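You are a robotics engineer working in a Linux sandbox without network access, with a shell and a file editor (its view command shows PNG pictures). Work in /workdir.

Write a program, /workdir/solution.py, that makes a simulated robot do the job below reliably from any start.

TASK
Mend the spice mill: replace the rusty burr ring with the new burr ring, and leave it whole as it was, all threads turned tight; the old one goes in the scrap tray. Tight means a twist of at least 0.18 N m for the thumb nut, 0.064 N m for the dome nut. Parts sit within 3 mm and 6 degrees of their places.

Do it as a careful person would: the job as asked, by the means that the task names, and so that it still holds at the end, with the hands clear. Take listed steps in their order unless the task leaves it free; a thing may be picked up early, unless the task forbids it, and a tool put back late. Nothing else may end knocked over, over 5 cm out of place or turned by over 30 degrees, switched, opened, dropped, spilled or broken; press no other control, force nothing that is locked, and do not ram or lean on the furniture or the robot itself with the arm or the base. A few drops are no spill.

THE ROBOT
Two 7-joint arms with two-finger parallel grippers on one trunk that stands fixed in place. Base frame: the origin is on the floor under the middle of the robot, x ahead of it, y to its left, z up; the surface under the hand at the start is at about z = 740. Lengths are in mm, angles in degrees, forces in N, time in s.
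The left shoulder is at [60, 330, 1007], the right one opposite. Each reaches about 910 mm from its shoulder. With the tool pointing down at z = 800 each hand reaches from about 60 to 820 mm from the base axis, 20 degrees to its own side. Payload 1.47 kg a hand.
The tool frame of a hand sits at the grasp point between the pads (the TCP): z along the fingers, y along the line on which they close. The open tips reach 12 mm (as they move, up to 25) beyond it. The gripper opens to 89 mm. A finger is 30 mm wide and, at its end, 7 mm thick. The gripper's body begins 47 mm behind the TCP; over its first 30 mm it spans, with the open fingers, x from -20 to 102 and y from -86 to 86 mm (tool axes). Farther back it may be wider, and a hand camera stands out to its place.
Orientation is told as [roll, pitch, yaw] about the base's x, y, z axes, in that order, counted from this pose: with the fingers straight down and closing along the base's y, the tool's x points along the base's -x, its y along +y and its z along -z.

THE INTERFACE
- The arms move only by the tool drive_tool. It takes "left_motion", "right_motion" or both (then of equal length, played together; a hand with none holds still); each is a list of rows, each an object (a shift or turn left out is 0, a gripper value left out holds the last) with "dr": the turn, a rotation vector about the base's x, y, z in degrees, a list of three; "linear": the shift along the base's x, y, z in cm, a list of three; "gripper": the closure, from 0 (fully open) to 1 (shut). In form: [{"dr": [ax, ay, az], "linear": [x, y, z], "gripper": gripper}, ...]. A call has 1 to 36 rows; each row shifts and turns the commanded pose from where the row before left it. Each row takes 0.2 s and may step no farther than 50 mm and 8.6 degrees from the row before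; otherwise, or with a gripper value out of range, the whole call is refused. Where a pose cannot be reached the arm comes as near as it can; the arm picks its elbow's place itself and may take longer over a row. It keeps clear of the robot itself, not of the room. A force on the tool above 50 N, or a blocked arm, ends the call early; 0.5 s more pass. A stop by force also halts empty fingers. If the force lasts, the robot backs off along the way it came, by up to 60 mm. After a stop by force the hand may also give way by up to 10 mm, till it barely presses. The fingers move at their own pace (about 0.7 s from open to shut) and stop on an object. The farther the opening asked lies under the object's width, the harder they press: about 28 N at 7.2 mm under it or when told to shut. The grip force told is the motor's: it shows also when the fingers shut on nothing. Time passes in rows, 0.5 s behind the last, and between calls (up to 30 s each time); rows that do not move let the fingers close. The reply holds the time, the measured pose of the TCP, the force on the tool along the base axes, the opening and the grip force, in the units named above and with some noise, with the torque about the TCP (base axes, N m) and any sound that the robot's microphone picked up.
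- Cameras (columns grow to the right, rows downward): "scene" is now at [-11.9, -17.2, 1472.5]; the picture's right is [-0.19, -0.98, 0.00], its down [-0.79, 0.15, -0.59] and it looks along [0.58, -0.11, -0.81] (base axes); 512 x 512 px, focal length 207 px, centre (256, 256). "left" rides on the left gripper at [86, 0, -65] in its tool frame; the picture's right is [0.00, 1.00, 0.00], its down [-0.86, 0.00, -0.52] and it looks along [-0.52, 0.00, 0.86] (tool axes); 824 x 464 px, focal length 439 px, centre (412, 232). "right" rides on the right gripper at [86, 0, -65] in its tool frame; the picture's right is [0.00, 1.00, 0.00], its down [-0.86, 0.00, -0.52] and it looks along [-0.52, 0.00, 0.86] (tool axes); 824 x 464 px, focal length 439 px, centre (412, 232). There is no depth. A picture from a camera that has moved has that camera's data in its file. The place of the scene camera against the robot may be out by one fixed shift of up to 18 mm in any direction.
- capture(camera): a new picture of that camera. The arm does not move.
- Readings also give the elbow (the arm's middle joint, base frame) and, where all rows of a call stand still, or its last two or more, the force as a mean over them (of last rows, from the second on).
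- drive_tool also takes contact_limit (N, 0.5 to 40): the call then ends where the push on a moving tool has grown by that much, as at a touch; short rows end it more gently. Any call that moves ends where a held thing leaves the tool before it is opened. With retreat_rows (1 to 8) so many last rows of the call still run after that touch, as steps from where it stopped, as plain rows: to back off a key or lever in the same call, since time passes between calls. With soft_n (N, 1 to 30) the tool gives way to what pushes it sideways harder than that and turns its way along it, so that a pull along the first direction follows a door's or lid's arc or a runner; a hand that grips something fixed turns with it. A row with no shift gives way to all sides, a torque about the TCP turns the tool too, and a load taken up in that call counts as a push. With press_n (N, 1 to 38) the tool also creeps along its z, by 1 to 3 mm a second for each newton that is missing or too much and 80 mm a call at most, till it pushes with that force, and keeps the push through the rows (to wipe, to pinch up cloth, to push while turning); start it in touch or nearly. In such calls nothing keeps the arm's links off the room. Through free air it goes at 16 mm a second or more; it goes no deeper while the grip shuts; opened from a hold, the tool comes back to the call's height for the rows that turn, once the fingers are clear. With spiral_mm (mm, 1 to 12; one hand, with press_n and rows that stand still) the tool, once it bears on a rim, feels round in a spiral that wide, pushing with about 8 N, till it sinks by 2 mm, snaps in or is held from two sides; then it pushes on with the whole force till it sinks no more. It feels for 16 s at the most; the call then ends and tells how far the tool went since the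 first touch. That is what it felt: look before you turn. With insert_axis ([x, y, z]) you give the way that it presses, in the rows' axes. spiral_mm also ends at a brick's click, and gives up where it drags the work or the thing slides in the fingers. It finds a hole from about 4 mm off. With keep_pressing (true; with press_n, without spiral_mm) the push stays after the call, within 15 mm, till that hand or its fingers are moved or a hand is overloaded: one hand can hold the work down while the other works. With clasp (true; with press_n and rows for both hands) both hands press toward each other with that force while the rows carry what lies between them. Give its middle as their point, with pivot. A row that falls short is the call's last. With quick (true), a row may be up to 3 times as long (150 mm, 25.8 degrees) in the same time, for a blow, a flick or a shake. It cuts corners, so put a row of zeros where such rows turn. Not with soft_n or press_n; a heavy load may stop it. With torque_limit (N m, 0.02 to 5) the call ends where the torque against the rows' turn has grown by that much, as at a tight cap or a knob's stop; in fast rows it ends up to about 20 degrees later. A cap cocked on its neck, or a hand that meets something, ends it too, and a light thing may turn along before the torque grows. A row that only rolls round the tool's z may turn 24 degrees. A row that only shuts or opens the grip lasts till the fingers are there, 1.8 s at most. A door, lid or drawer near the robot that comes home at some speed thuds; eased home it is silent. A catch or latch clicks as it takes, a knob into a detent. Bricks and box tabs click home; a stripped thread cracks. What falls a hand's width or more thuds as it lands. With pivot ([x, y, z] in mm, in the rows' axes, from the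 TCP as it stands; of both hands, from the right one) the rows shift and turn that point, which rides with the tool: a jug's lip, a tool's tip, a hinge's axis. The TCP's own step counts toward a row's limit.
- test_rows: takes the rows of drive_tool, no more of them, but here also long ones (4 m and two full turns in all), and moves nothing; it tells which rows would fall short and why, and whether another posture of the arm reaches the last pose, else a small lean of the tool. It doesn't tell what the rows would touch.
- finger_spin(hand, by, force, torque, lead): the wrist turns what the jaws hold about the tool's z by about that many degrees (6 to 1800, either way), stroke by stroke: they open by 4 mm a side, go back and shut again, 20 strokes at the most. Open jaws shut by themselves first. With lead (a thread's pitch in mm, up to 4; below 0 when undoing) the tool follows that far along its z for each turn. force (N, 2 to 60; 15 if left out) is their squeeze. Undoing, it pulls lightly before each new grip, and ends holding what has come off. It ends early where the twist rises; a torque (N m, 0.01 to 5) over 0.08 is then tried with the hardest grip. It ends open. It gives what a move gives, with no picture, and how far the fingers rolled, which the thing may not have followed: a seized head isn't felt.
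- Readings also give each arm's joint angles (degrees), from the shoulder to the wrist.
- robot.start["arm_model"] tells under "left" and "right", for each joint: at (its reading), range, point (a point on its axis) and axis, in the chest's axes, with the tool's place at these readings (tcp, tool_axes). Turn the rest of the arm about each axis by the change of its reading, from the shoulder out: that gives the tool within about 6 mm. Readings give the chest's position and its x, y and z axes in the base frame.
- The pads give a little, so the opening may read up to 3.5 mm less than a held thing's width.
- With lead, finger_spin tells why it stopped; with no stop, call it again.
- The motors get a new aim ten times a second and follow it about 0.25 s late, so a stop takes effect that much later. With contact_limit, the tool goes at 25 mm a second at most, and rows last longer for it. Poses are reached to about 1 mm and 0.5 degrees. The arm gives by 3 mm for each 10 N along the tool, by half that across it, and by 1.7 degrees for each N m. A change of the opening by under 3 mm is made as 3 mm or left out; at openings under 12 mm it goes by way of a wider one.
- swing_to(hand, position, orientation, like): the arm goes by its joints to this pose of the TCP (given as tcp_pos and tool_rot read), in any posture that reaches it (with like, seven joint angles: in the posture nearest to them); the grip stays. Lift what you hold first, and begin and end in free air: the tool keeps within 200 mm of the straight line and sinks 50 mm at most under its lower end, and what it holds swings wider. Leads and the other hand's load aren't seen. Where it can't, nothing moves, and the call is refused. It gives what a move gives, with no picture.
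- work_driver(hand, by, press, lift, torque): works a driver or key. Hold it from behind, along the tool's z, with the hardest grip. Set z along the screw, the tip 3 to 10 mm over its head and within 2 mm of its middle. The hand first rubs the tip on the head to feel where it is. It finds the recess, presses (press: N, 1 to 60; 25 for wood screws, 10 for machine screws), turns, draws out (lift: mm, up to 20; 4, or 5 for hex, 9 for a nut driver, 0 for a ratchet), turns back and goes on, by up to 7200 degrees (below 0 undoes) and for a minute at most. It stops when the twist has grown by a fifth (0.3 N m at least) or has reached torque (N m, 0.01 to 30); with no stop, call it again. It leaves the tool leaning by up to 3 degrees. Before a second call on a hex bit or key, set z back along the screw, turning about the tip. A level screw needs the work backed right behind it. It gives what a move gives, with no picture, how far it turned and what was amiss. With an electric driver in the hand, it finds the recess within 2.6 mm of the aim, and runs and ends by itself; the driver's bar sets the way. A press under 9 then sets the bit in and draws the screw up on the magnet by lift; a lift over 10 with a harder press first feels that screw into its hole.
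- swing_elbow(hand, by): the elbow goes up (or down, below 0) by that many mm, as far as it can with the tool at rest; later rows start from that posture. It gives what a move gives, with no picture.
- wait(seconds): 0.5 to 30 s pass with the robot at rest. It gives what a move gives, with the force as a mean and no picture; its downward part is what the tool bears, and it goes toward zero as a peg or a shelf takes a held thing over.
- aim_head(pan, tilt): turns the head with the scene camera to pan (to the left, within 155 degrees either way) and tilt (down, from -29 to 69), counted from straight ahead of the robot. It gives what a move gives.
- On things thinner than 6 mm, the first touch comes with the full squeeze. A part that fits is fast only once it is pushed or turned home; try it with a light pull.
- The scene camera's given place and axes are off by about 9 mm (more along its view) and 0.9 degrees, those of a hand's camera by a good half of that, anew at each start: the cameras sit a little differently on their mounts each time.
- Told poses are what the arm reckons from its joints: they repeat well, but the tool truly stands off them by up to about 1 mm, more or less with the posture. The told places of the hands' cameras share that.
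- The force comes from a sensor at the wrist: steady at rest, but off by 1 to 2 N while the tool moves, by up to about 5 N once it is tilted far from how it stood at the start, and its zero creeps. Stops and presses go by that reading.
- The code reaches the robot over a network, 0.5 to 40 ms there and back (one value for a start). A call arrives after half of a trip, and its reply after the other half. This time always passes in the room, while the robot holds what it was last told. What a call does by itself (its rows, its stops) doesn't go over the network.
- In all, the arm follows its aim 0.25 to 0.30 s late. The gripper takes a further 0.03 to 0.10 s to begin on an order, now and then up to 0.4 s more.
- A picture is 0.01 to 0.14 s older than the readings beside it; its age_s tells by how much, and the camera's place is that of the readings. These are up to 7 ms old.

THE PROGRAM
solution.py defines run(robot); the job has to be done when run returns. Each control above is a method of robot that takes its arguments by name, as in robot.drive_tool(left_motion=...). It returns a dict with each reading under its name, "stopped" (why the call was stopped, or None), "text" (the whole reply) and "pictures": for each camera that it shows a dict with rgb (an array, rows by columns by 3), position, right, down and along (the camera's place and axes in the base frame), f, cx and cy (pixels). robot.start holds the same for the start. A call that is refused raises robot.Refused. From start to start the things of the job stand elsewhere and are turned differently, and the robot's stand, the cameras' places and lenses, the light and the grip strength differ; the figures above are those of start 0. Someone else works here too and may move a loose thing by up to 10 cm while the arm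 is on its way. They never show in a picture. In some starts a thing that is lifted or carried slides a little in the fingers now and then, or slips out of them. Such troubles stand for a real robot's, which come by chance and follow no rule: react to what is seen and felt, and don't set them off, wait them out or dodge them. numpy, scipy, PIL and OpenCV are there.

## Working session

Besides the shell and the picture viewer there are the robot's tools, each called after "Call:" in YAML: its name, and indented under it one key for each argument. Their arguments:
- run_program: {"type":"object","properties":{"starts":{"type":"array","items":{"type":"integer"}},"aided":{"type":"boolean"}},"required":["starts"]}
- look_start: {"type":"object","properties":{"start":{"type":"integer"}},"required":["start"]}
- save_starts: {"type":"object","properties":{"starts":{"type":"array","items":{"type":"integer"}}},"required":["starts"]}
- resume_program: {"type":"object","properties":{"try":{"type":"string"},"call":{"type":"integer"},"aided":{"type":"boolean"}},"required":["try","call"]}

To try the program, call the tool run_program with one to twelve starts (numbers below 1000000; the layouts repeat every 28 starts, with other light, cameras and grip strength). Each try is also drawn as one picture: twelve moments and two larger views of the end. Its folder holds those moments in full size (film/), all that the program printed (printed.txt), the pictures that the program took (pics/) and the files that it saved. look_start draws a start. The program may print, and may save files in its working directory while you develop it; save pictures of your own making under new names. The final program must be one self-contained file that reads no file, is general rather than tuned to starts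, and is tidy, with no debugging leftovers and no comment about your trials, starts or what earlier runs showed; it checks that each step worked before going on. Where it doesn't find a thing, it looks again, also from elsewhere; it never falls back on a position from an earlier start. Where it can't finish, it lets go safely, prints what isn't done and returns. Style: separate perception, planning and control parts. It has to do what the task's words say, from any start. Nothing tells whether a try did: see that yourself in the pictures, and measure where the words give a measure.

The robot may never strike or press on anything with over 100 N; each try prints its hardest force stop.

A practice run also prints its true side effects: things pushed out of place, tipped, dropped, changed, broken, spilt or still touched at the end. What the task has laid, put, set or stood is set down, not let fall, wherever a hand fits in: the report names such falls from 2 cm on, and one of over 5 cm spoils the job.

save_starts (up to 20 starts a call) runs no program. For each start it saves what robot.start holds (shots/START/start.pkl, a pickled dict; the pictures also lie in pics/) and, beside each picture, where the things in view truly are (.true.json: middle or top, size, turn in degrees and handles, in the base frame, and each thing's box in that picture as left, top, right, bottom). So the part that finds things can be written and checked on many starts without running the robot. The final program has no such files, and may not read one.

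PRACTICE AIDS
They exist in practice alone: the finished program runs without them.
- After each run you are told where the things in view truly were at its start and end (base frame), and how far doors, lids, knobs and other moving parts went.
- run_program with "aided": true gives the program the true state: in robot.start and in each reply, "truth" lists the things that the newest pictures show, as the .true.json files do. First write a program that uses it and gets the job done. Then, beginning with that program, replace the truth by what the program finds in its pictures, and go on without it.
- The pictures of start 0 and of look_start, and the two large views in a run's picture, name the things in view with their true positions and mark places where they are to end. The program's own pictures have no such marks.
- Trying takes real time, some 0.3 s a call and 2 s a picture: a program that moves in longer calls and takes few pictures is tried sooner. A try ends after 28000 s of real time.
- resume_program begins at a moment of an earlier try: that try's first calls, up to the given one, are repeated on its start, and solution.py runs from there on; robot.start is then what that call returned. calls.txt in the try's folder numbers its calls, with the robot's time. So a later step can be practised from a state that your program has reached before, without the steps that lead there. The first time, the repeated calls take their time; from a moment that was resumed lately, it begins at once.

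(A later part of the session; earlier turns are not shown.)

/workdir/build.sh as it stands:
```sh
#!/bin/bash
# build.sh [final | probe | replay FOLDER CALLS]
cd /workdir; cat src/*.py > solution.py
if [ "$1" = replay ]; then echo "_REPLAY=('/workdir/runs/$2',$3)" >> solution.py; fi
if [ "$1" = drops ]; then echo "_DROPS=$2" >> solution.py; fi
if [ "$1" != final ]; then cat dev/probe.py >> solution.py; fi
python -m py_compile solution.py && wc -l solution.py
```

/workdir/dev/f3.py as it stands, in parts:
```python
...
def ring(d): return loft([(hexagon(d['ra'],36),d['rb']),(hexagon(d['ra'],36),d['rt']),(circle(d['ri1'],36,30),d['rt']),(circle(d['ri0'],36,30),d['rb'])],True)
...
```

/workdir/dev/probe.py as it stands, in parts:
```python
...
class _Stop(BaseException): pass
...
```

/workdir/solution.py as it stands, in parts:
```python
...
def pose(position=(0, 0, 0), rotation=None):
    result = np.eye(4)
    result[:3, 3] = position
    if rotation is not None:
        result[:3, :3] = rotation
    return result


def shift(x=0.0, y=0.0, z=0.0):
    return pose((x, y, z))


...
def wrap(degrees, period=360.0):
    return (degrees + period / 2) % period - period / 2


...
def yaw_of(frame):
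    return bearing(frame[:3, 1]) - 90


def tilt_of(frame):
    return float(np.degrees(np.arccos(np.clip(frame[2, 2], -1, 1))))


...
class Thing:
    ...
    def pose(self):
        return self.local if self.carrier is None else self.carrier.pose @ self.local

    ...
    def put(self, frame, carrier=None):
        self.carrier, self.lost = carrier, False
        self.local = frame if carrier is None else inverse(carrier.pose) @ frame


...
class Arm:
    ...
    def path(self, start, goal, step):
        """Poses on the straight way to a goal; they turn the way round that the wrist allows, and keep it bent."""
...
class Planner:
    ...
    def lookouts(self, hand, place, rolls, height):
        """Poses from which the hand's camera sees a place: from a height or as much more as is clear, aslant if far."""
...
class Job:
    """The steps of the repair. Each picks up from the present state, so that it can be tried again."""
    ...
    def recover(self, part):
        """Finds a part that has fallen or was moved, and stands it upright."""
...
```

Call:
run_program:
  starts: [1019,1021,1024,1025,1026,1027,1028,1029,1030,1031,1032,1033]

```text
start 1019: the program ran to its end; ended at 1496 s after 707 calls; force stops 0; side effects: none; picture: runs/027_start1019/film.png
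truly, at the start (base frame, mm): spice drawer middle [655.0, -5.0, 771.0], turned -180.0 degrees; burr spindle middle [655.0, -30.0, 861.0], turned -180.0 degrees; new burr ring middle [793.0, 93.0, 753.0], turned 115.0 degrees; hopper middle [655.0, -30.0, 858.0], turned -180.0 degrees; crank handle middle [613.0, -30.0, 912.0], turned -180.0 degrees; thumb nut middle [707.0, 22.0, 833.0], turned -180.0 degrees; thumb nut middle [603.0, -82.0, 833.0], turned -180.0 degrees; rusty burr ring middle [655.0, -30.0, 823.0], turned -180.0 degrees; scrap tray top [477.0, -122.0, 744.0], turned -154.0 degrees; scrap tray middle [477.0, -122.0, 753.0], turned -154.0 degrees; mill leaflet middle [675.0, -308.0, 873.0], turned -180.0 degrees; spice mill box middle [655.0, -30.0, 790.0], turned -180.0 degrees
truly, at the end (base frame, mm): spice drawer middle [654.0, -4.0, 771.0], turned -180.0 degrees; burr spindle middle [655.0, -29.0, 861.0], turned 170.0 degrees; new burr ring middle [655.0, -29.0, 823.0], turned 60.0 degrees; hopper middle [655.0, -29.0, 858.0], turned -180.0 degrees; crank handle middle [613.0, -27.0, 913.0], turned 177.0 degrees; thumb nut middle [706.0, 23.0, 833.0], turned -90.0 degrees; dome nut middle [654.0, -29.0, 911.0], turned -76.0 degrees; rusty burr ring middle [478.0, -122.0, 757.0], turned 176.0 degrees; scrap tray top [477.0, -122.0, 744.0], turned -154.0 degrees
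Trying to put on the hopper: the hopper did not go onto its seat.
The thumb nut is tight at 0.29 N m after 6.2 turns.
The thumb nut is tight at 0.32 N m after 6.1 turns.
The dome nut is tight at 0.30 N m after 6.1 turns.
The mill is mended, and the rusty ring is in the scrap tray.

start 1021: the program ran to its end; ended at 1473 s after 716 calls; force stops 0; side effects: none; picture: runs/027_start1021/film.png
truly, at the start (base frame, mm): spice drawer middle [555.0, 45.0, 771.0], turned -180.0 degrees; burr spindle middle [555.0, 20.0, 861.0], turned -180.0 degrees; new burr ring middle [746.0, -48.0, 753.0], turned 47.0 degrees; hopper middle [555.0, 20.0, 858.0], turned -180.0 degrees; crank handle middle [513.0, 20.0, 912.0], turned -180.0 degrees; thumb nut middle [607.0, 72.0, 833.0], turned -180.0 degrees; thumb nut middle [503.0, -32.0, 833.0], turned -180.0 degrees; dome nut middle [555.0, 20.0, 911.0], turned -180.0 degrees; rusty burr ring middle [555.0, 20.0, 823.0], turned -180.0 degrees; scrap tray top [386.0, -81.0, 744.0], turned 180.0 degrees; spice mill box middle [555.0, 20.0, 790.0], turned -180.0 degrees; mill leaflet middle [575.0, -258.0, 873.0], turned -180.0 degrees; scrap tray middle [386.0, -81.0, 753.0], turned 180.0 degrees
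truly, at the end (base frame, mm): burr spindle middle [554.0, 21.0, 861.0], turned 174.0 degrees; new burr ring middle [555.0, 21.0, 823.0], turned 60.0 degrees; hopper middle [554.0, 21.0, 858.0], turned -180.0 degrees; crank handle middle [512.0, 20.0, 912.0], turned -179.0 degrees; thumb nut middle [606.0, 73.0, 833.0], turned 51.0 degrees; thumb nut middle [503.0, -31.0, 833.0], turned 77.0 degrees; dome nut middle [553.0, 21.0, 911.0], turned -102.0 degrees; rusty burr ring middle [386.0, -82.0, 757.0], turned 30.0 degrees; scrap tray top [386.0, -81.0, 744.0], turned 180.0 degrees; mill leaflet middle [575.0, -258.0, 873.0], turned -180.0 degrees
Trying to take off the hopper: the hopper slipped out of the fingers.
The thumb nut is tight at 0.40 N m after 6.3 turns.
The thumb nut is tight at 0.30 N m after 6.1 turns.
The dome nut is tight at 0.36 N m after 6.1 turns.
The mill is mended, and the rusty ring is in the scrap tray.

start 1024: the program ran to its end; ended at 1509 s after 733 calls; force stops 0; side effects: none; picture: runs/027_start1024/film.png
truly, at the start (base frame, mm): spice drawer middle [705.0, 195.0, 771.0], turned -180.0 degrees; burr spindle middle [705.0, 170.0, 861.0], turned -180.0 degrees; new burr ring middle [860.0, 195.0, 753.0], turned -179.0 degrees; hopper middle [705.0, 170.0, 858.0], turned -180.0 degrees; crank handle middle [663.0, 170.0, 912.0], turned -180.0 degrees; thumb nut middle [757.0, 222.0, 833.0], turned -180.0 degrees; thumb nut middle [653.0, 118.0, 833.0], turned -180.0 degrees; dome nut middle [704.0, 170.0, 911.0], turned -180.0 degrees; rusty burr ring middle [705.0, 170.0, 823.0], turned -180.0 degrees; scrap tray top [516.0, 74.0, 744.0], turned -169.0 degrees; scrap tray middle [516.0,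 74.0, 753.0], turned -169.0 degrees; mill leaflet middle [725.0, -108.0, 873.0], turned -180.0 degrees
truly, at the end (base frame, mm): burr spindle middle [705.0, 171.0, 861.0], turned 169.0 degrees; new burr ring middle [705.0, 171.0, 823.0], turned 120.0 degrees; hopper middle [705.0, 171.0, 858.0], turned -180.0 degrees; crank handle middle [663.0, 174.0, 913.0], turned 176.0 degrees; thumb nut middle [756.0, 223.0, 833.0], turned 63.0 degrees; thumb nut middle [652.0, 119.0, 833.0], turned 34.0 degrees; dome nut middle [705.0, 171.0, 911.0], turned -78.0 degrees; rusty burr ring middle [516.0, 74.0, 757.0], turned 161.0 degrees; scrap tray top [516.0, 74.0, 744.0], turned -169.0 degrees
Trying to put on the hopper: the hopper did not go onto its seat.
The thumb nut is tight at 0.30 N m after 6.3 turns.
The thumb nut is tight at 0.34 N m after 6.1 turns.
The dome nut is tight at 0.25 N m after 6.1 turns.
The mill is mended, and the rusty ring is in the scrap tray.

start 1025: the program ran to its end; ended at 1446 s after 734 calls; force stops 0; side effects: none; picture: runs/027_start1025/film.png
truly, at the start (base frame, mm): spice drawer middle [605.0, 145.0, 771.0], turned -180.0 degrees; burr spindle middle [605.0, 120.0, 861.0], turned -180.0 degrees; new burr ring middle [609.0, 272.0, 753.0], turned 59.0 degrees; hopper middle [605.0, 120.0, 858.0], turned -180.0 degrees; crank handle middle [563.0, 120.0, 912.0], turned -180.0 degrees; thumb nut middle [657.0, 172.0, 833.0], turned -180.0 degrees; thumb nut middle [553.0, 68.0, 833.0], turned -180.0 degrees; dome nut middle [605.0, 120.0, 911.0], turned -180.0 degrees; rusty burr ring middle [605.0, 120.0, 823.0], turned 180.0 degrees; scrap tray top [438.0, 44.0, 744.0], turned -89.0 degrees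; scrap tray middle [438.0, 44.0, 753.0], turned -89.0 degrees; mill leaflet middle [658.0, -146.0, 873.0], turned 180.0 degrees
truly, at the end (base frame, mm): spice drawer middle [604.0, 145.0, 771.0], turned -180.0 degrees; burr spindle middle [605.0, 121.0, 861.0], turned 175.0 degrees; new burr ring middle [605.0, 121.0, 823.0], turned 60.0 degrees; hopper middle [605.0, 121.0, 858.0], turned 180.0 degrees; crank handle middle [562.0, 119.0, 912.0], turned -178.0 degrees; thumb nut middle [656.0, 173.0, 833.0], turned 86.0 degrees; thumb nut middle [553.0, 69.0, 833.0], turned 83.0 degrees; dome nut middle [604.0, 121.0, 911.0], turned -71.0 degrees; rusty burr ring middle [438.0, 44.0, 757.0], turned -59.0 degrees; scrap tray top [438.0, 44.0, 744.0], turned -89.0 degrees; folded yellow t-shirt middle [572.0, -597.0, 771.0], turned 1.0 degrees
The thumb nut is tight at 0.39 N m after 6.2 turns.
The thumb nut is tight at 0.35 N m after 6.1 turns.
The dome nut is tight at 0.22 N m after 6.0 turns.
The mill is mended, and the rusty ring is in the scrap tray.

start 1026: the program ran to its end; ended at 1367 s after 686 calls; force stops 0; side effects: none; picture: runs/027_start1026/film.png
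truly, at the start (base frame, mm): spice drawer middle [655.0, 145.0, 771.0], turned -180.0 degrees; burr spindle middle [655.0, 120.0, 861.0], turned -180.0 degrees; new burr ring middle [508.0, 98.0, 753.0], turned 99.0 degrees; hopper middle [655.0, 120.0, 858.0], turned -180.0 degrees; crank handle middle [613.0, 120.0, 912.0], turned -180.0 degrees; thumb nut middle [707.0, 172.0, 833.0], turned -180.0 degrees; thumb nut middle [603.0, 68.0, 833.0], turned -180.0 degrees; dome nut middle [655.0, 120.0, 911.0], turned -180.0 degrees; rusty burr ring middle [655.0, 120.0, 823.0], turned 180.0 degrees; scrap tray top [475.0, 0.0, 744.0], turned -180.0 degrees; scrap tray middle [475.0, 0.0, 753.0], turned -180.0 degrees; mill leaflet middle [675.0, -159.0, 873.0], turned -180.0 degrees
truly, at the end (base frame, mm): burr spindle middle [654.0, 120.0, 861.0], turned 171.0 degrees; new burr ring middle [654.0, 120.0, 823.0], turned 60.0 degrees; hopper middle [654.0, 121.0, 858.0], turned 180.0 degrees; crank handle middle [612.0, 121.0, 913.0], turned 180.0 degrees; thumb nut middle [706.0, 173.0, 833.0], turned 57.0 degrees; thumb nut middle [602.0, 69.0, 833.0], turned -16.0 degrees; dome nut middle [653.0, 121.0, 911.0], turned 42.0 degrees; rusty burr ring middle [474.0, 0.0, 757.0], turned 30.0 degrees; scrap tray top [475.0, 0.0, 744.0], turned -180.0 degrees
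The thumb nut is tight at 0.32 N m after 6.3 turns.
The thumb nut is tight at 0.30 N m after 6.1 turns.
The dome nut is tight at 0.22 N m after 6.1 turns.
The mill is mended, and the rusty ring is in the scrap tray.

start 1027: the program ran to its end; ended at 1473 s after 710 calls; force stops 0; side effects: none; picture: runs/027_start1027/film.png
truly, at the start (base frame, mm): spice drawer middle [655.0, -5.0, 771.0], turned -180.0 degrees; burr spindle middle [655.0, -30.0, 861.0], turned -180.0 degrees; new burr ring middle [448.0, -32.0, 753.0], turned -150.0 degrees; hopper middle [655.0, -30.0, 858.0], turned -180.0 degrees; crank handle middle [613.0, -30.0, 912.0], turned -180.0 degrees; thumb nut middle [707.0, 22.0, 833.0], turned -180.0 degrees; thumb nut middle [603.0, -82.0, 833.0], turned -180.0 degrees; dome nut middle [655.0, -30.0, 911.0], turned -180.0 degrees; rusty burr ring middle [655.0, -30.0, 823.0], turned 180.0 degrees; scrap tray top [461.0, -136.0, 744.0], turned 176.0 degrees; scrap tray middle [461.0, -136.0, 753.0], turned 176.0 degrees
truly, at the end (base frame, mm): spice drawer middle [654.0, -5.0, 771.0], turned -180.0 degrees; burr spindle middle [654.0, -28.0, 861.0], turned 177.0 degrees; new burr ring middle [654.0, -29.0, 823.0], turned -180.0 degrees; hopper middle [655.0, -28.0, 858.0], turned -180.0 degrees; crank handle middle [612.0, -31.0, 913.0], turned -177.0 degrees; thumb nut middle [705.0, 23.0, 833.0], turned -46.0 degrees; dome nut middle [654.0, -28.0, 911.0], turned -65.0 degrees; rusty burr ring middle [460.0, -137.0, 757.0], turned 26.0 degrees; scrap tray top [461.0, -136.0, 744.0], turned 176.0 degrees
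The thumb nut is tight at 0.29 N m after 6.1 turns.
The thumb nut is tight at 0.29 N m after 6.1 turns.
The dome nut is tight at 0.35 N m after 6.1 turns.
The mill is mended, and the rusty ring is in the scrap tray.

start 1028: the program ran to its end; ended at 1888 s after 877 calls; force stops 0; side effects: none; picture: runs/027_start1028/film.png
truly, at the start (base frame, mm): spice drawer middle [555.0, 45.0, 771.0], turned -180.0 degrees; burr spindle middle [555.0, 20.0, 861.0], turned -180.0 degrees; new burr ring middle [693.0, -91.0, 753.0], turned 80.0 degrees; hopper middle [555.0, 20.0, 858.0], turned -180.0 degrees; crank handle middle [513.0, 20.0, 912.0], turned -180.0 degrees; thumb nut middle [607.0, 72.0, 833.0], turned -180.0 degrees; thumb nut middle [503.0, -32.0, 833.0], turned -180.0 degrees; dome nut middle [555.0, 20.0, 911.0], turned -180.0 degrees; rusty burr ring middle [555.0, 20.0, 823.0], turned -180.0 degrees; scrap tray top [388.0, -12.0, 744.0], turned -170.0 degrees; mill leaflet middle [592.0, -260.0, 873.0], turned 180.0 degrees; scrap tray middle [388.0, -12.0, 753.0], turned -170.0 degrees; spice mill box middle [555.0, 20.0, 790.0], turned -180.0 degrees
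truly, at the end (base frame, mm): burr spindle middle [555.0, 24.0, 861.0], turned 176.0 degrees; new burr ring middle [555.0, 24.0, 823.0], turned 61.0 degrees; hopper middle [555.0, 24.0, 858.0], turned -179.0 degrees; crank handle middle [513.0, 21.0, 913.0], turned -176.0 degrees; thumb nut middle [605.0, 77.0, 833.0], turned -21.0 degrees; thumb nut middle [504.0, -29.0, 833.0], turned 15.0 degrees; dome nut middle [554.0, 24.0, 911.0], turned -67.0 degrees; rusty burr ring middle [389.0, -12.0, 757.0], turned -20.0 degrees; scrap tray top [388.0, -12.0, 744.0], turned -170.0 degrees; mill leaflet middle [592.0, -260.0, 873.0], turned 180.0 degrees
Trying to take off the thumb nut: the thumb nut slipped out of the fingers.
Trying to put on the hopper: the hopper did not go onto its seat.
The thumb nut is tight at 0.41 N m after 6.1 turns.
Trying to put on the thumb nut: the thumb nut slipped out of the fingers.
The thumb nut is tight at 0.29 N m after 6.1 turns.
The dome nut is tight at 0.32 N m after 6.0 turns.
The mill is mended, and the rusty ring is in the scrap tray.

start 1029: the program ran to its end; ended at 1494 s after 730 calls; force stops 0; side effects: none; picture: runs/027_start1029/film.png
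truly, at the start (base frame, mm): spice drawer middle [555.0, 145.0, 771.0], turned -180.0 degrees; burr spindle middle [555.0, 120.0, 861.0], turned -180.0 degrees; new burr ring middle [682.0, -8.0, 753.0], turned -106.0 degrees; hopper middle [555.0, 120.0, 858.0], turned -180.0 degrees; crank handle middle [513.0, 120.0, 912.0], turned -180.0 degrees; thumb nut middle [607.0, 172.0, 833.0], turned -180.0 degrees; thumb nut middle [503.0, 68.0, 833.0], turned -180.0 degrees; dome nut middle [555.0, 120.0, 911.0], turned -180.0 degrees; rusty burr ring middle [555.0, 120.0, 823.0], turned 180.0 degrees; scrap tray top [362.0, 52.0, 744.0], turned 171.0 degrees; mill leaflet middle [575.0, -159.0, 873.0], turned -180.0 degrees; scrap tray middle [362.0, 52.0, 753.0], turned 171.0 degrees; spice mill box middle [555.0, 120.0, 790.0], turned -180.0 degrees
truly, at the end (base frame, mm): burr spindle middle [553.0, 121.0, 861.0], turned 172.0 degrees; new burr ring middle [554.0, 121.0, 823.0], turned -120.0 degrees; hopper middle [554.0, 121.0, 858.0], turned -179.0 degrees; crank handle middle [511.0, 120.0, 913.0], turned -180.0 degrees; thumb nut middle [605.0, 173.0, 833.0], turned 56.0 degrees; thumb nut middle [502.0, 69.0, 833.0], turned 84.0 degrees; dome nut middle [553.0, 121.0, 911.0], turned -75.0 degrees; rusty burr ring middle [362.0, 52.0, 757.0], turned 21.0 degrees; scrap tray top [362.0, 52.0, 744.0], turned 171.0 degrees; folded yellow t-shirt middle [522.0, -597.0, 771.0], turned 1.0 degrees; folded yellow t-shirt middle [529.0, -586.0, 750.0], turned -1.0 degrees
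Trying to put on the new burr ring: the new burr ring was not between the fingers.
The thumb nut is tight at 0.29 N m after 6.2 turns.
The thumb nut is tight at 0.31 N m after 6.2 turns.
The dome nut is tight at 0.29 N m after 6.1 turns.
The mill is mended, and the rusty ring is in the scrap tray.

start 1030: the program ran to its end; ended at 1366 s after 683 calls; force stops 0; side effects: none; picture: runs/027_start1030/film.png
truly, at the start (base frame, mm): spice drawer middle [505.0, 95.0, 771.0], turned -180.0 degrees; burr spindle middle [505.0, 70.0, 861.0], turned -180.0 degrees; new burr ring middle [673.0, -29.0, 753.0], turned 39.0 degrees; hopper middle [505.0, 70.0, 858.0], turned -180.0 degrees; crank handle middle [463.0, 70.0, 912.0], turned -180.0 degrees; thumb nut middle [557.0, 122.0, 833.0], turned -180.0 degrees; thumb nut middle [453.0, 18.0, 833.0], turned -180.0 degrees; dome nut middle [504.0, 70.0, 911.0], turned -180.0 degrees; rusty burr ring middle [505.0, 70.0, 823.0], turned -180.0 degrees; scrap tray top [329.0, 37.0, 744.0], turned 171.0 degrees; mill leaflet middle [567.0, -190.0, 873.0], turned -179.0 degrees; spice mill box middle [505.0, 70.0, 790.0], turned -180.0 degrees; scrap tray middle [329.0, 37.0, 753.0], turned 171.0 degrees
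truly, at the end (base frame, mm): spice drawer middle [504.0, 96.0, 771.0], turned -180.0 degrees; burr spindle middle [504.0, 72.0, 861.0], turned 174.0 degrees; new burr ring middle [504.0, 72.0, 823.0], turned 60.0 degrees; hopper middle [504.0, 72.0, 858.0], turned -180.0 degrees; crank handle middle [462.0, 71.0, 912.0], turned -179.0 degrees; thumb nut middle [556.0, 123.0, 833.0], turned 68.0 degrees; thumb nut middle [452.0, 19.0, 833.0], turned 80.0 degrees; dome nut middle [503.0, 72.0, 911.0], turned -72.0 degrees; rusty burr ring middle [328.0, 37.0, 757.0], turned -159.0 degrees; scrap tray top [329.0, 37.0, 744.0], turned 171.0 degrees; folded yellow t-shirt middle [472.0, -647.0, 771.0], turned 1.0 degrees; mill leaflet middle [567.0, -190.0, 873.0], turned -179.0 degrees; folded yellow t-shirt middle [480.0, -636.0, 750.0], turned -1.0 degrees
The thumb nut is tight at 0.38 N m after 6.2 turns.
The thumb nut is tight at 0.31 N m after 6.1 turns.
The dome nut is tight at 0.25 N m after 6.1 turns.
The mill is mended, and the rusty ring is in the scrap tray.

start 1031: the program ran to its end; ended at 1350 s after 685 calls; force stops 0; side effects: none; picture: runs/027_start1031/film.png
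truly, at the start (base frame, mm): spice drawer middle [605.0, 145.0, 771.0], turned -180.0 degrees; burr spindle middle [605.0, 120.0, 861.0], turned -180.0 degrees; new burr ring middle [755.0, 122.0, 753.0], turned -137.0 degrees; hopper middle [605.0, 120.0, 858.0], turned -180.0 degrees; crank handle middle [563.0, 120.0, 912.0], turned -180.0 degrees; thumb nut middle [657.0, 172.0, 833.0], turned -180.0 degrees; thumb nut middle [553.0, 68.0, 833.0], turned -180.0 degrees; dome nut middle [604.0, 120.0, 911.0], turned -180.0 degrees; rusty burr ring middle [605.0, 120.0, 823.0], turned -180.0 degrees; scrap tray top [428.0, 89.0, 744.0], turned 176.0 degrees; mill leaflet middle [625.0, -158.0, 873.0], turned -180.0 degrees; scrap tray middle [428.0, 89.0, 753.0], turned 176.0 degrees; spice mill box middle [605.0, 120.0, 790.0], turned -180.0 degrees
truly, at the end (base frame, mm): burr spindle middle [603.0, 122.0, 861.0], turned 172.0 degrees; new burr ring middle [603.0, 121.0, 823.0], turned -180.0 degrees; hopper middle [603.0, 122.0, 858.0], turned -179.0 degrees; crank handle middle [561.0, 121.0, 913.0], turned -179.0 degrees; thumb nut middle [655.0, 174.0, 833.0], turned 87.0 degrees; thumb nut middle [552.0, 69.0, 833.0], turned -8.0 degrees; dome nut middle [602.0, 122.0, 911.0], turned -71.0 degrees; rusty burr ring middle [428.0, 89.0, 757.0], turned -34.0 degrees; scrap tray top [428.0, 89.0, 744.0], turned 176.0 degrees; folded yellow t-shirt middle [572.0, -597.0, 771.0], turned 1.0 degrees
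The thumb nut is tight at 0.37 N m after 6.2 turns.
The thumb nut is tight at 0.36 N m after 6.1 turns.
The dome nut is tight at 0.24 N m after 6.1 turns.
The mill is mended, and the rusty ring is in the scrap tray.

start 1032: the program ran to its end; ended at 1327 s after 666 calls; force stops 0; side effects: none; picture: runs/027_start1032/film.png
truly, at the start (base frame, mm): spice drawer middle [555.0, 145.0, 771.0], turned -180.0 degrees; burr spindle middle [555.0, 120.0, 861.0], turned -180.0 degrees; new burr ring middle [792.0, 101.0, 753.0], turned 6.0 degrees; hopper middle [555.0, 120.0, 858.0], turned -180.0 degrees; crank handle middle [513.0, 120.0, 912.0], turned -180.0 degrees; thumb nut middle [607.0, 172.0, 833.0], turned -180.0 degrees; thumb nut middle [503.0, 68.0, 833.0], turned -180.0 degrees; dome nut middle [555.0, 120.0, 911.0], turned -180.0 degrees; rusty burr ring middle [555.0, 120.0, 823.0], turned 180.0 degrees; scrap tray top [391.0, 94.0, 744.0], turned 179.0 degrees; mill leaflet middle [575.0, -159.0, 873.0], turned -180.0 degrees; scrap tray middle [391.0, 94.0, 753.0], turned 179.0 degrees; spice mill box middle [555.0, 120.0, 790.0], turned -180.0 degrees
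truly, at the end (base frame, mm): burr spindle middle [554.0, 121.0, 861.0], turned 174.0 degrees; new burr ring middle [554.0, 121.0, 823.0], turned 2.0 degrees; hopper middle [555.0, 121.0, 858.0], turned -180.0 degrees; crank handle middle [512.0, 120.0, 913.0], turned -178.0 degrees; thumb nut middle [606.0, 173.0, 833.0], turned 66.0 degrees; thumb nut middle [502.0, 69.0, 833.0], turned 81.0 degrees; dome nut middle [554.0, 121.0, 911.0], turned -73.0 degrees; rusty burr ring middle [392.0, 95.0, 757.0], turned -151.0 degrees; scrap tray top [391.0, 94.0, 744.0], turned 179.0 degrees; folded yellow t-shirt middle [522.0, -597.0, 771.0], turned 1.0 degrees; folded yellow t-shirt middle [529.0, -586.0, 750.0], turned -1.0 degrees
The thumb nut is tight at 0.30 N m after 6.2 turns.
The thumb nut is tight at 0.29 N m after 6.1 turns.
The dome nut is tight at 0.32 N m after 6.1 turns.
The mill is mended, and the rusty ring is in the scrap tray.

start 1033: the program ran to its end; ended at 1395 s after 661 calls; force stops 0; side effects: none; picture: runs/027_start1033/film.png
truly, at the start (base frame, mm): spice drawer middle [555.0, 195.0, 771.0], turned -180.0 degrees; burr spindle middle [555.0, 170.0, 861.0], turned -180.0 degrees; new burr ring middle [710.0, 239.0, 753.0], turned -68.0 degrees; hopper middle [555.0, 170.0, 858.0], turned -180.0 degrees; crank handle middle [513.0, 170.0, 912.0], turned -180.0 degrees; thumb nut middle [607.0, 222.0, 833.0], turned -180.0 degrees; thumb nut middle [503.0, 118.0, 833.0], turned -180.0 degrees; dome nut middle [555.0, 170.0, 911.0], turned -180.0 degrees; rusty burr ring middle [555.0, 170.0, 823.0], turned 180.0 degrees; scrap tray top [376.0, 94.0, 744.0], turned -161.0 degrees; spice mill box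 middle [555.0, 170.0, 790.0], turned -180.0 degrees; mill leaflet middle [575.0, -109.0, 873.0], turned -180.0 degrees; scrap tray middle [376.0, 94.0, 753.0], turned -161.0 degrees
truly, at the end (base frame, mm): burr spindle middle [555.0, 171.0, 861.0], turned 173.0 degrees; new burr ring middle [555.0, 171.0, 823.0], turned -60.0 degrees; hopper middle [555.0, 171.0, 858.0], turned 180.0 degrees; crank handle middle [513.0, 172.0, 913.0], turned 179.0 degrees; thumb nut middle [607.0, 222.0, 833.0], turned -37.0 degrees; thumb nut middle [502.0, 119.0, 833.0], turned 81.0 degrees; dome nut middle [554.0, 171.0, 911.0], turned -73.0 degrees; rusty burr ring middle [376.0, 94.0, 757.0], turned 168.0 degrees; scrap tray top [376.0, 94.0, 744.0], turned -161.0 degrees; folded yellow t-shirt middle [522.0, -547.0, 771.0], turned 1.0 degrees; folded yellow t-shirt middle [529.0, -536.0, 750.0], turned -1.0 degrees
Trying to put on the hopper: the hopper did not go onto its seat.
The thumb nut is tight at 0.34 N m after 6.1 turns.
The thumb nut is tight at 0.30 N m after 6.1 turns.
The dome nut is tight at 0.26 N m after 6.1 turns.
The mill is mended, and the rusty ring is in the scrap tray.
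```

```bash
cd /workdir; cp solution.py dev/final_027.py; cmp solution.py runs/027_start1033/solution.py && echo "same as run"; python - <<'EOF'
import cv2,glob,os,numpy as np
ims=[]
for d in sorted(glob.glob('/workdir/runs/027_start*')):
    fs=sorted(glob.glob(d+'/pics/*.png'),key=lambda f:int(os.path.basename(f).split('_')[0]))
    im=cv2.imread(fs[-1]); im=(255*(im/255.)**0.75).astype(np.uint8); im=cv2.resize(im,(480,270)); cv2.putText(im,d[-4:],(5,20),0,0.7,(0,255,255),2); ims.append(im)
cv2.imwrite('/workdir/dev/v.png',np.vstack([np.hstack(ims[i:i+4]) for i in range(0,12,4)]))
EOF
./build.sh probe; cat >> solution.py <<'EOF'

_plain_survey=Job.survey
def _survey(self):
    _plain_survey(self); ring=self.scene.new_ring; before=ring.pose.copy(); hand=self.hands[0]
    print('close lookouts tilt',[round(180-tilt_of(t)) for t in self.planner.lookouts(hand,ring.centre,(90,180,270),110)])
    ring.put(shift(-70,50)@before); ring.lost=ring.fallen=True
    self.recover(ring)
    print('survey',before[:3,3],'found again',ring.pose[:3,3],'yaw',wrap(yaw_of(ring.pose)-yaw_of(before),60),'tilt',tilt_of(ring.pose),'fallen',ring.fallen)
    raise _Stop('search test done')
Job.survey=_survey
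EOF
```

```text
same as run
2606 solution.py
```

View /workdir/dev/v.png

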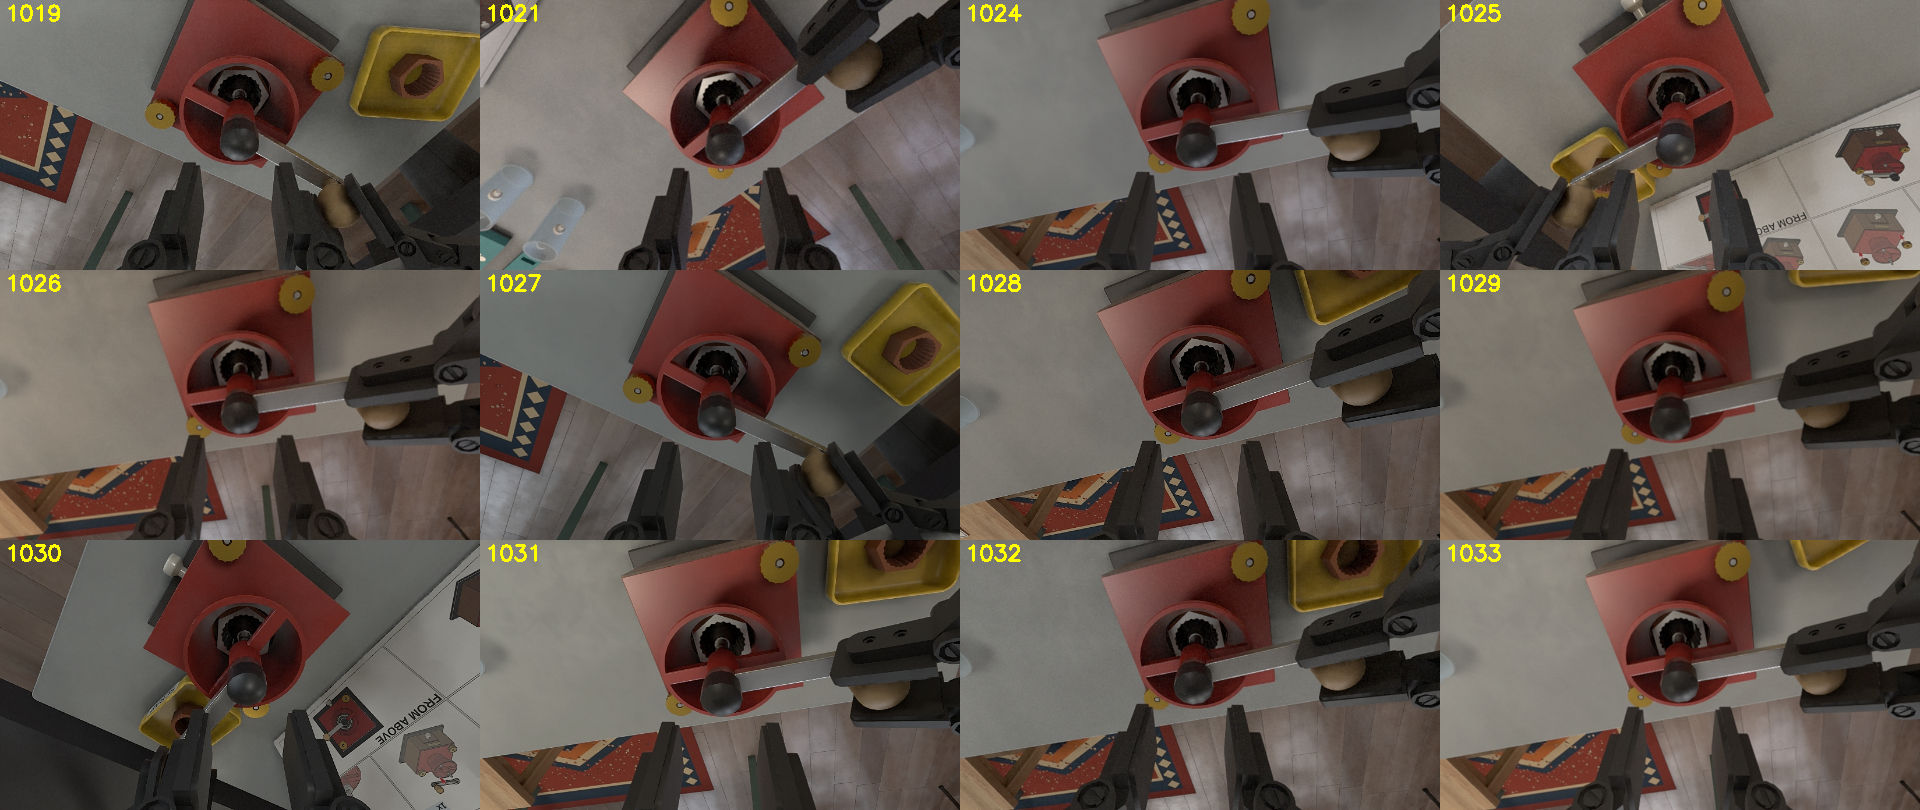

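Call:
run_program:
  starts: [1015,1012]
  aided: true

```text
start 1015: the program ran to its end; ended at 141 s after 47 calls; force stops 0; side effects: none; picture: runs/028_start1015/film.png
truly, at the start (base frame, mm): spice drawer middle [605.0, -5.0, 771.0], turned -180.0 degrees; burr spindle middle [605.0, -30.0, 861.0], turned -180.0 degrees; new burr ring middle [827.0, -69.0, 753.0], turned 149.0 degrees; hopper middle [605.0, -30.0, 858.0], turned -180.0 degrees; crank handle middle [563.0, -30.0, 912.0], turned -180.0 degrees; thumb nut middle [657.0, 22.0, 833.0], turned -180.0 degrees; thumb nut middle [553.0, -82.0, 833.0], turned -180.0 degrees; dome nut middle [605.0, -30.0, 911.0], turned -180.0 degrees; rusty burr ring middle [605.0, -30.0, 823.0], turned -180.0 degrees; scrap tray top [441.0, -71.0, 744.0], turned 176.0 degrees; mill leaflet middle [625.0, -308.0, 873.0], turned -180.0 degrees; scrap tray middle [441.0, -71.0, 753.0], turned 176.0 degrees; spice mill box middle [605.0, -30.0, 790.0], turned -180.0 degrees
truly, at the end (base frame, mm): new burr ring middle [827.0, -69.0, 753.0], turned 149.0 degrees; hopper middle [605.0, -30.0, 858.0], turned -180.0 degrees; crank handle middle [563.0, -30.0, 912.0], turned -180.0 degrees; thumb nut middle [553.0, -82.0, 833.0], turned -180.0 degrees; dome nut middle [605.0, -30.0, 911.0], turned -180.0 degrees; scrap tray top [441.0, -71.0, 744.0], turned 176.0 degrees; treat beaker middle [945.0, -30.0, 782.0], turned -180.0 degrees; treat beaker middle [945.0, -120.0, 782.0], turned -180.0 degrees; spice mill box middle [605.0, -30.0, 790.0], turned -180.0 degrees; treat beaker middle [945.0, -210.0, 782.0], turned -180.0 degrees; mill leaflet middle [625.0, -308.0, 873.0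], turned -180.0 degrees; scrap tray middle [441.0, -71.0, 753.0], turned 176.0 degrees; top rail middle [1225.0, -10.0, 746.0], turned -180.0 degrees; spinner base middle [1225.0, -120.0, 751.0], turned -180.0 degrees
[31] close lookouts tilt [37, 37, 37]
[47] survey [826.6 -67.9 738.3] found again [827.4 -69.8 738.3] yaw -0.21570583886683892 tilt 0.0 fallen False
[47] STOP search test done
[47] t=141

start 1012: the program ran to its end; ended at 142 s after 46 calls; force stops 0; side effects: none; picture: runs/028_start1012/film.png
truly, at the start (base frame, mm): spice drawer middle [655.0, -5.0, 771.0], turned -180.0 degrees; burr spindle middle [655.0, -30.0, 861.0], turned -180.0 degrees; new burr ring middle [812.0, -72.0, 753.0], turned 75.0 degrees; hopper middle [655.0, -30.0, 858.0], turned -180.0 degrees; crank handle middle [613.0, -30.0, 912.0], turned -180.0 degrees; thumb nut middle [707.0, 22.0, 833.0], turned -180.0 degrees; thumb nut middle [603.0, -82.0, 833.0], turned -180.0 degrees; dome nut middle [655.0, -30.0, 911.0], turned -180.0 degrees; rusty burr ring middle [655.0, -30.0, 823.0], turned -180.0 degrees; scrap tray top [461.0, -88.0, 744.0], turned 176.0 degrees; mill leaflet middle [675.0, -308.0, 873.0], turned -180.0 degrees; scrap tray middle [461.0, -88.0, 753.0], turned 176.0 degrees; spice mill box middle [655.0, -30.0, 790.0], turned -180.0 degrees
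truly, at the end (base frame, mm): new burr ring middle [812.0, -72.0, 753.0], turned 75.0 degrees; hopper middle [655.0, -30.0, 858.0], turned -180.0 degrees; crank handle middle [613.0, -30.0, 912.0], turned -180.0 degrees; rusty burr ring middle [655.0, -30.0, 823.0], turned -180.0 degrees; scrap tray top [461.0, -88.0, 744.0], turned 176.0 degrees; spice mill box middle [655.0, -30.0, 790.0], turned -180.0 degrees; treat beaker middle [995.0, -120.0, 782.0], turned -180.0 degrees; mill leaflet middle [675.0, -308.0, 873.0], turned -180.0 degrees; treat beaker middle [995.0, -210.0, 782.0], turned -180.0 degrees; scrap tray middle [461.0, -88.0, 753.0], turned 176.0 degrees
[30] close lookouts tilt [32, 34, 32]
[46] survey [812.  -71.3 739.9] found again [811.7 -71.7 739.9] yaw -0.3507979705879478 tilt 0.0 fallen False
[46] STOP search test done
[46] t=142
```

```bash
cd /workdir; ./build.sh final; cmp solution.py runs/027_start1033/solution.py && echo "identical to the tested program"; grep -c "probe\|truth\|open(" solution.py; tail -4 solution.py; cat runs/027_*/printed.txt | grep -v "is tight" | sort | uniq -c; for n in thumb dome; do cat runs/027_*/printed.txt | grep "$n nut is tight" | awk '{print $7}' | sort -n | sed -n '1p;$p' | tr '\n' ' '; echo $n; done
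```

```text
2508 solution.py
identical to the tested program
0


def run(robot):
    Job(robot).run()
     12 The mill is mended, and the rusty ring is in the scrap tray.
      4 Trying to put on the hopper: the hopper did not go onto its seat.
      1 Trying to put on the new burr ring: the new burr ring was not between the fingers.
      1 Trying to put on the thumb nut: the thumb nut slipped out of the fingers.
      1 Trying to take off the hopper: the hopper slipped out of the fingers.
      1 Trying to take off the thumb nut: the thumb nut slipped out of the fingers.
0.29 0.41 thumb
0.22 0.36 dome
```

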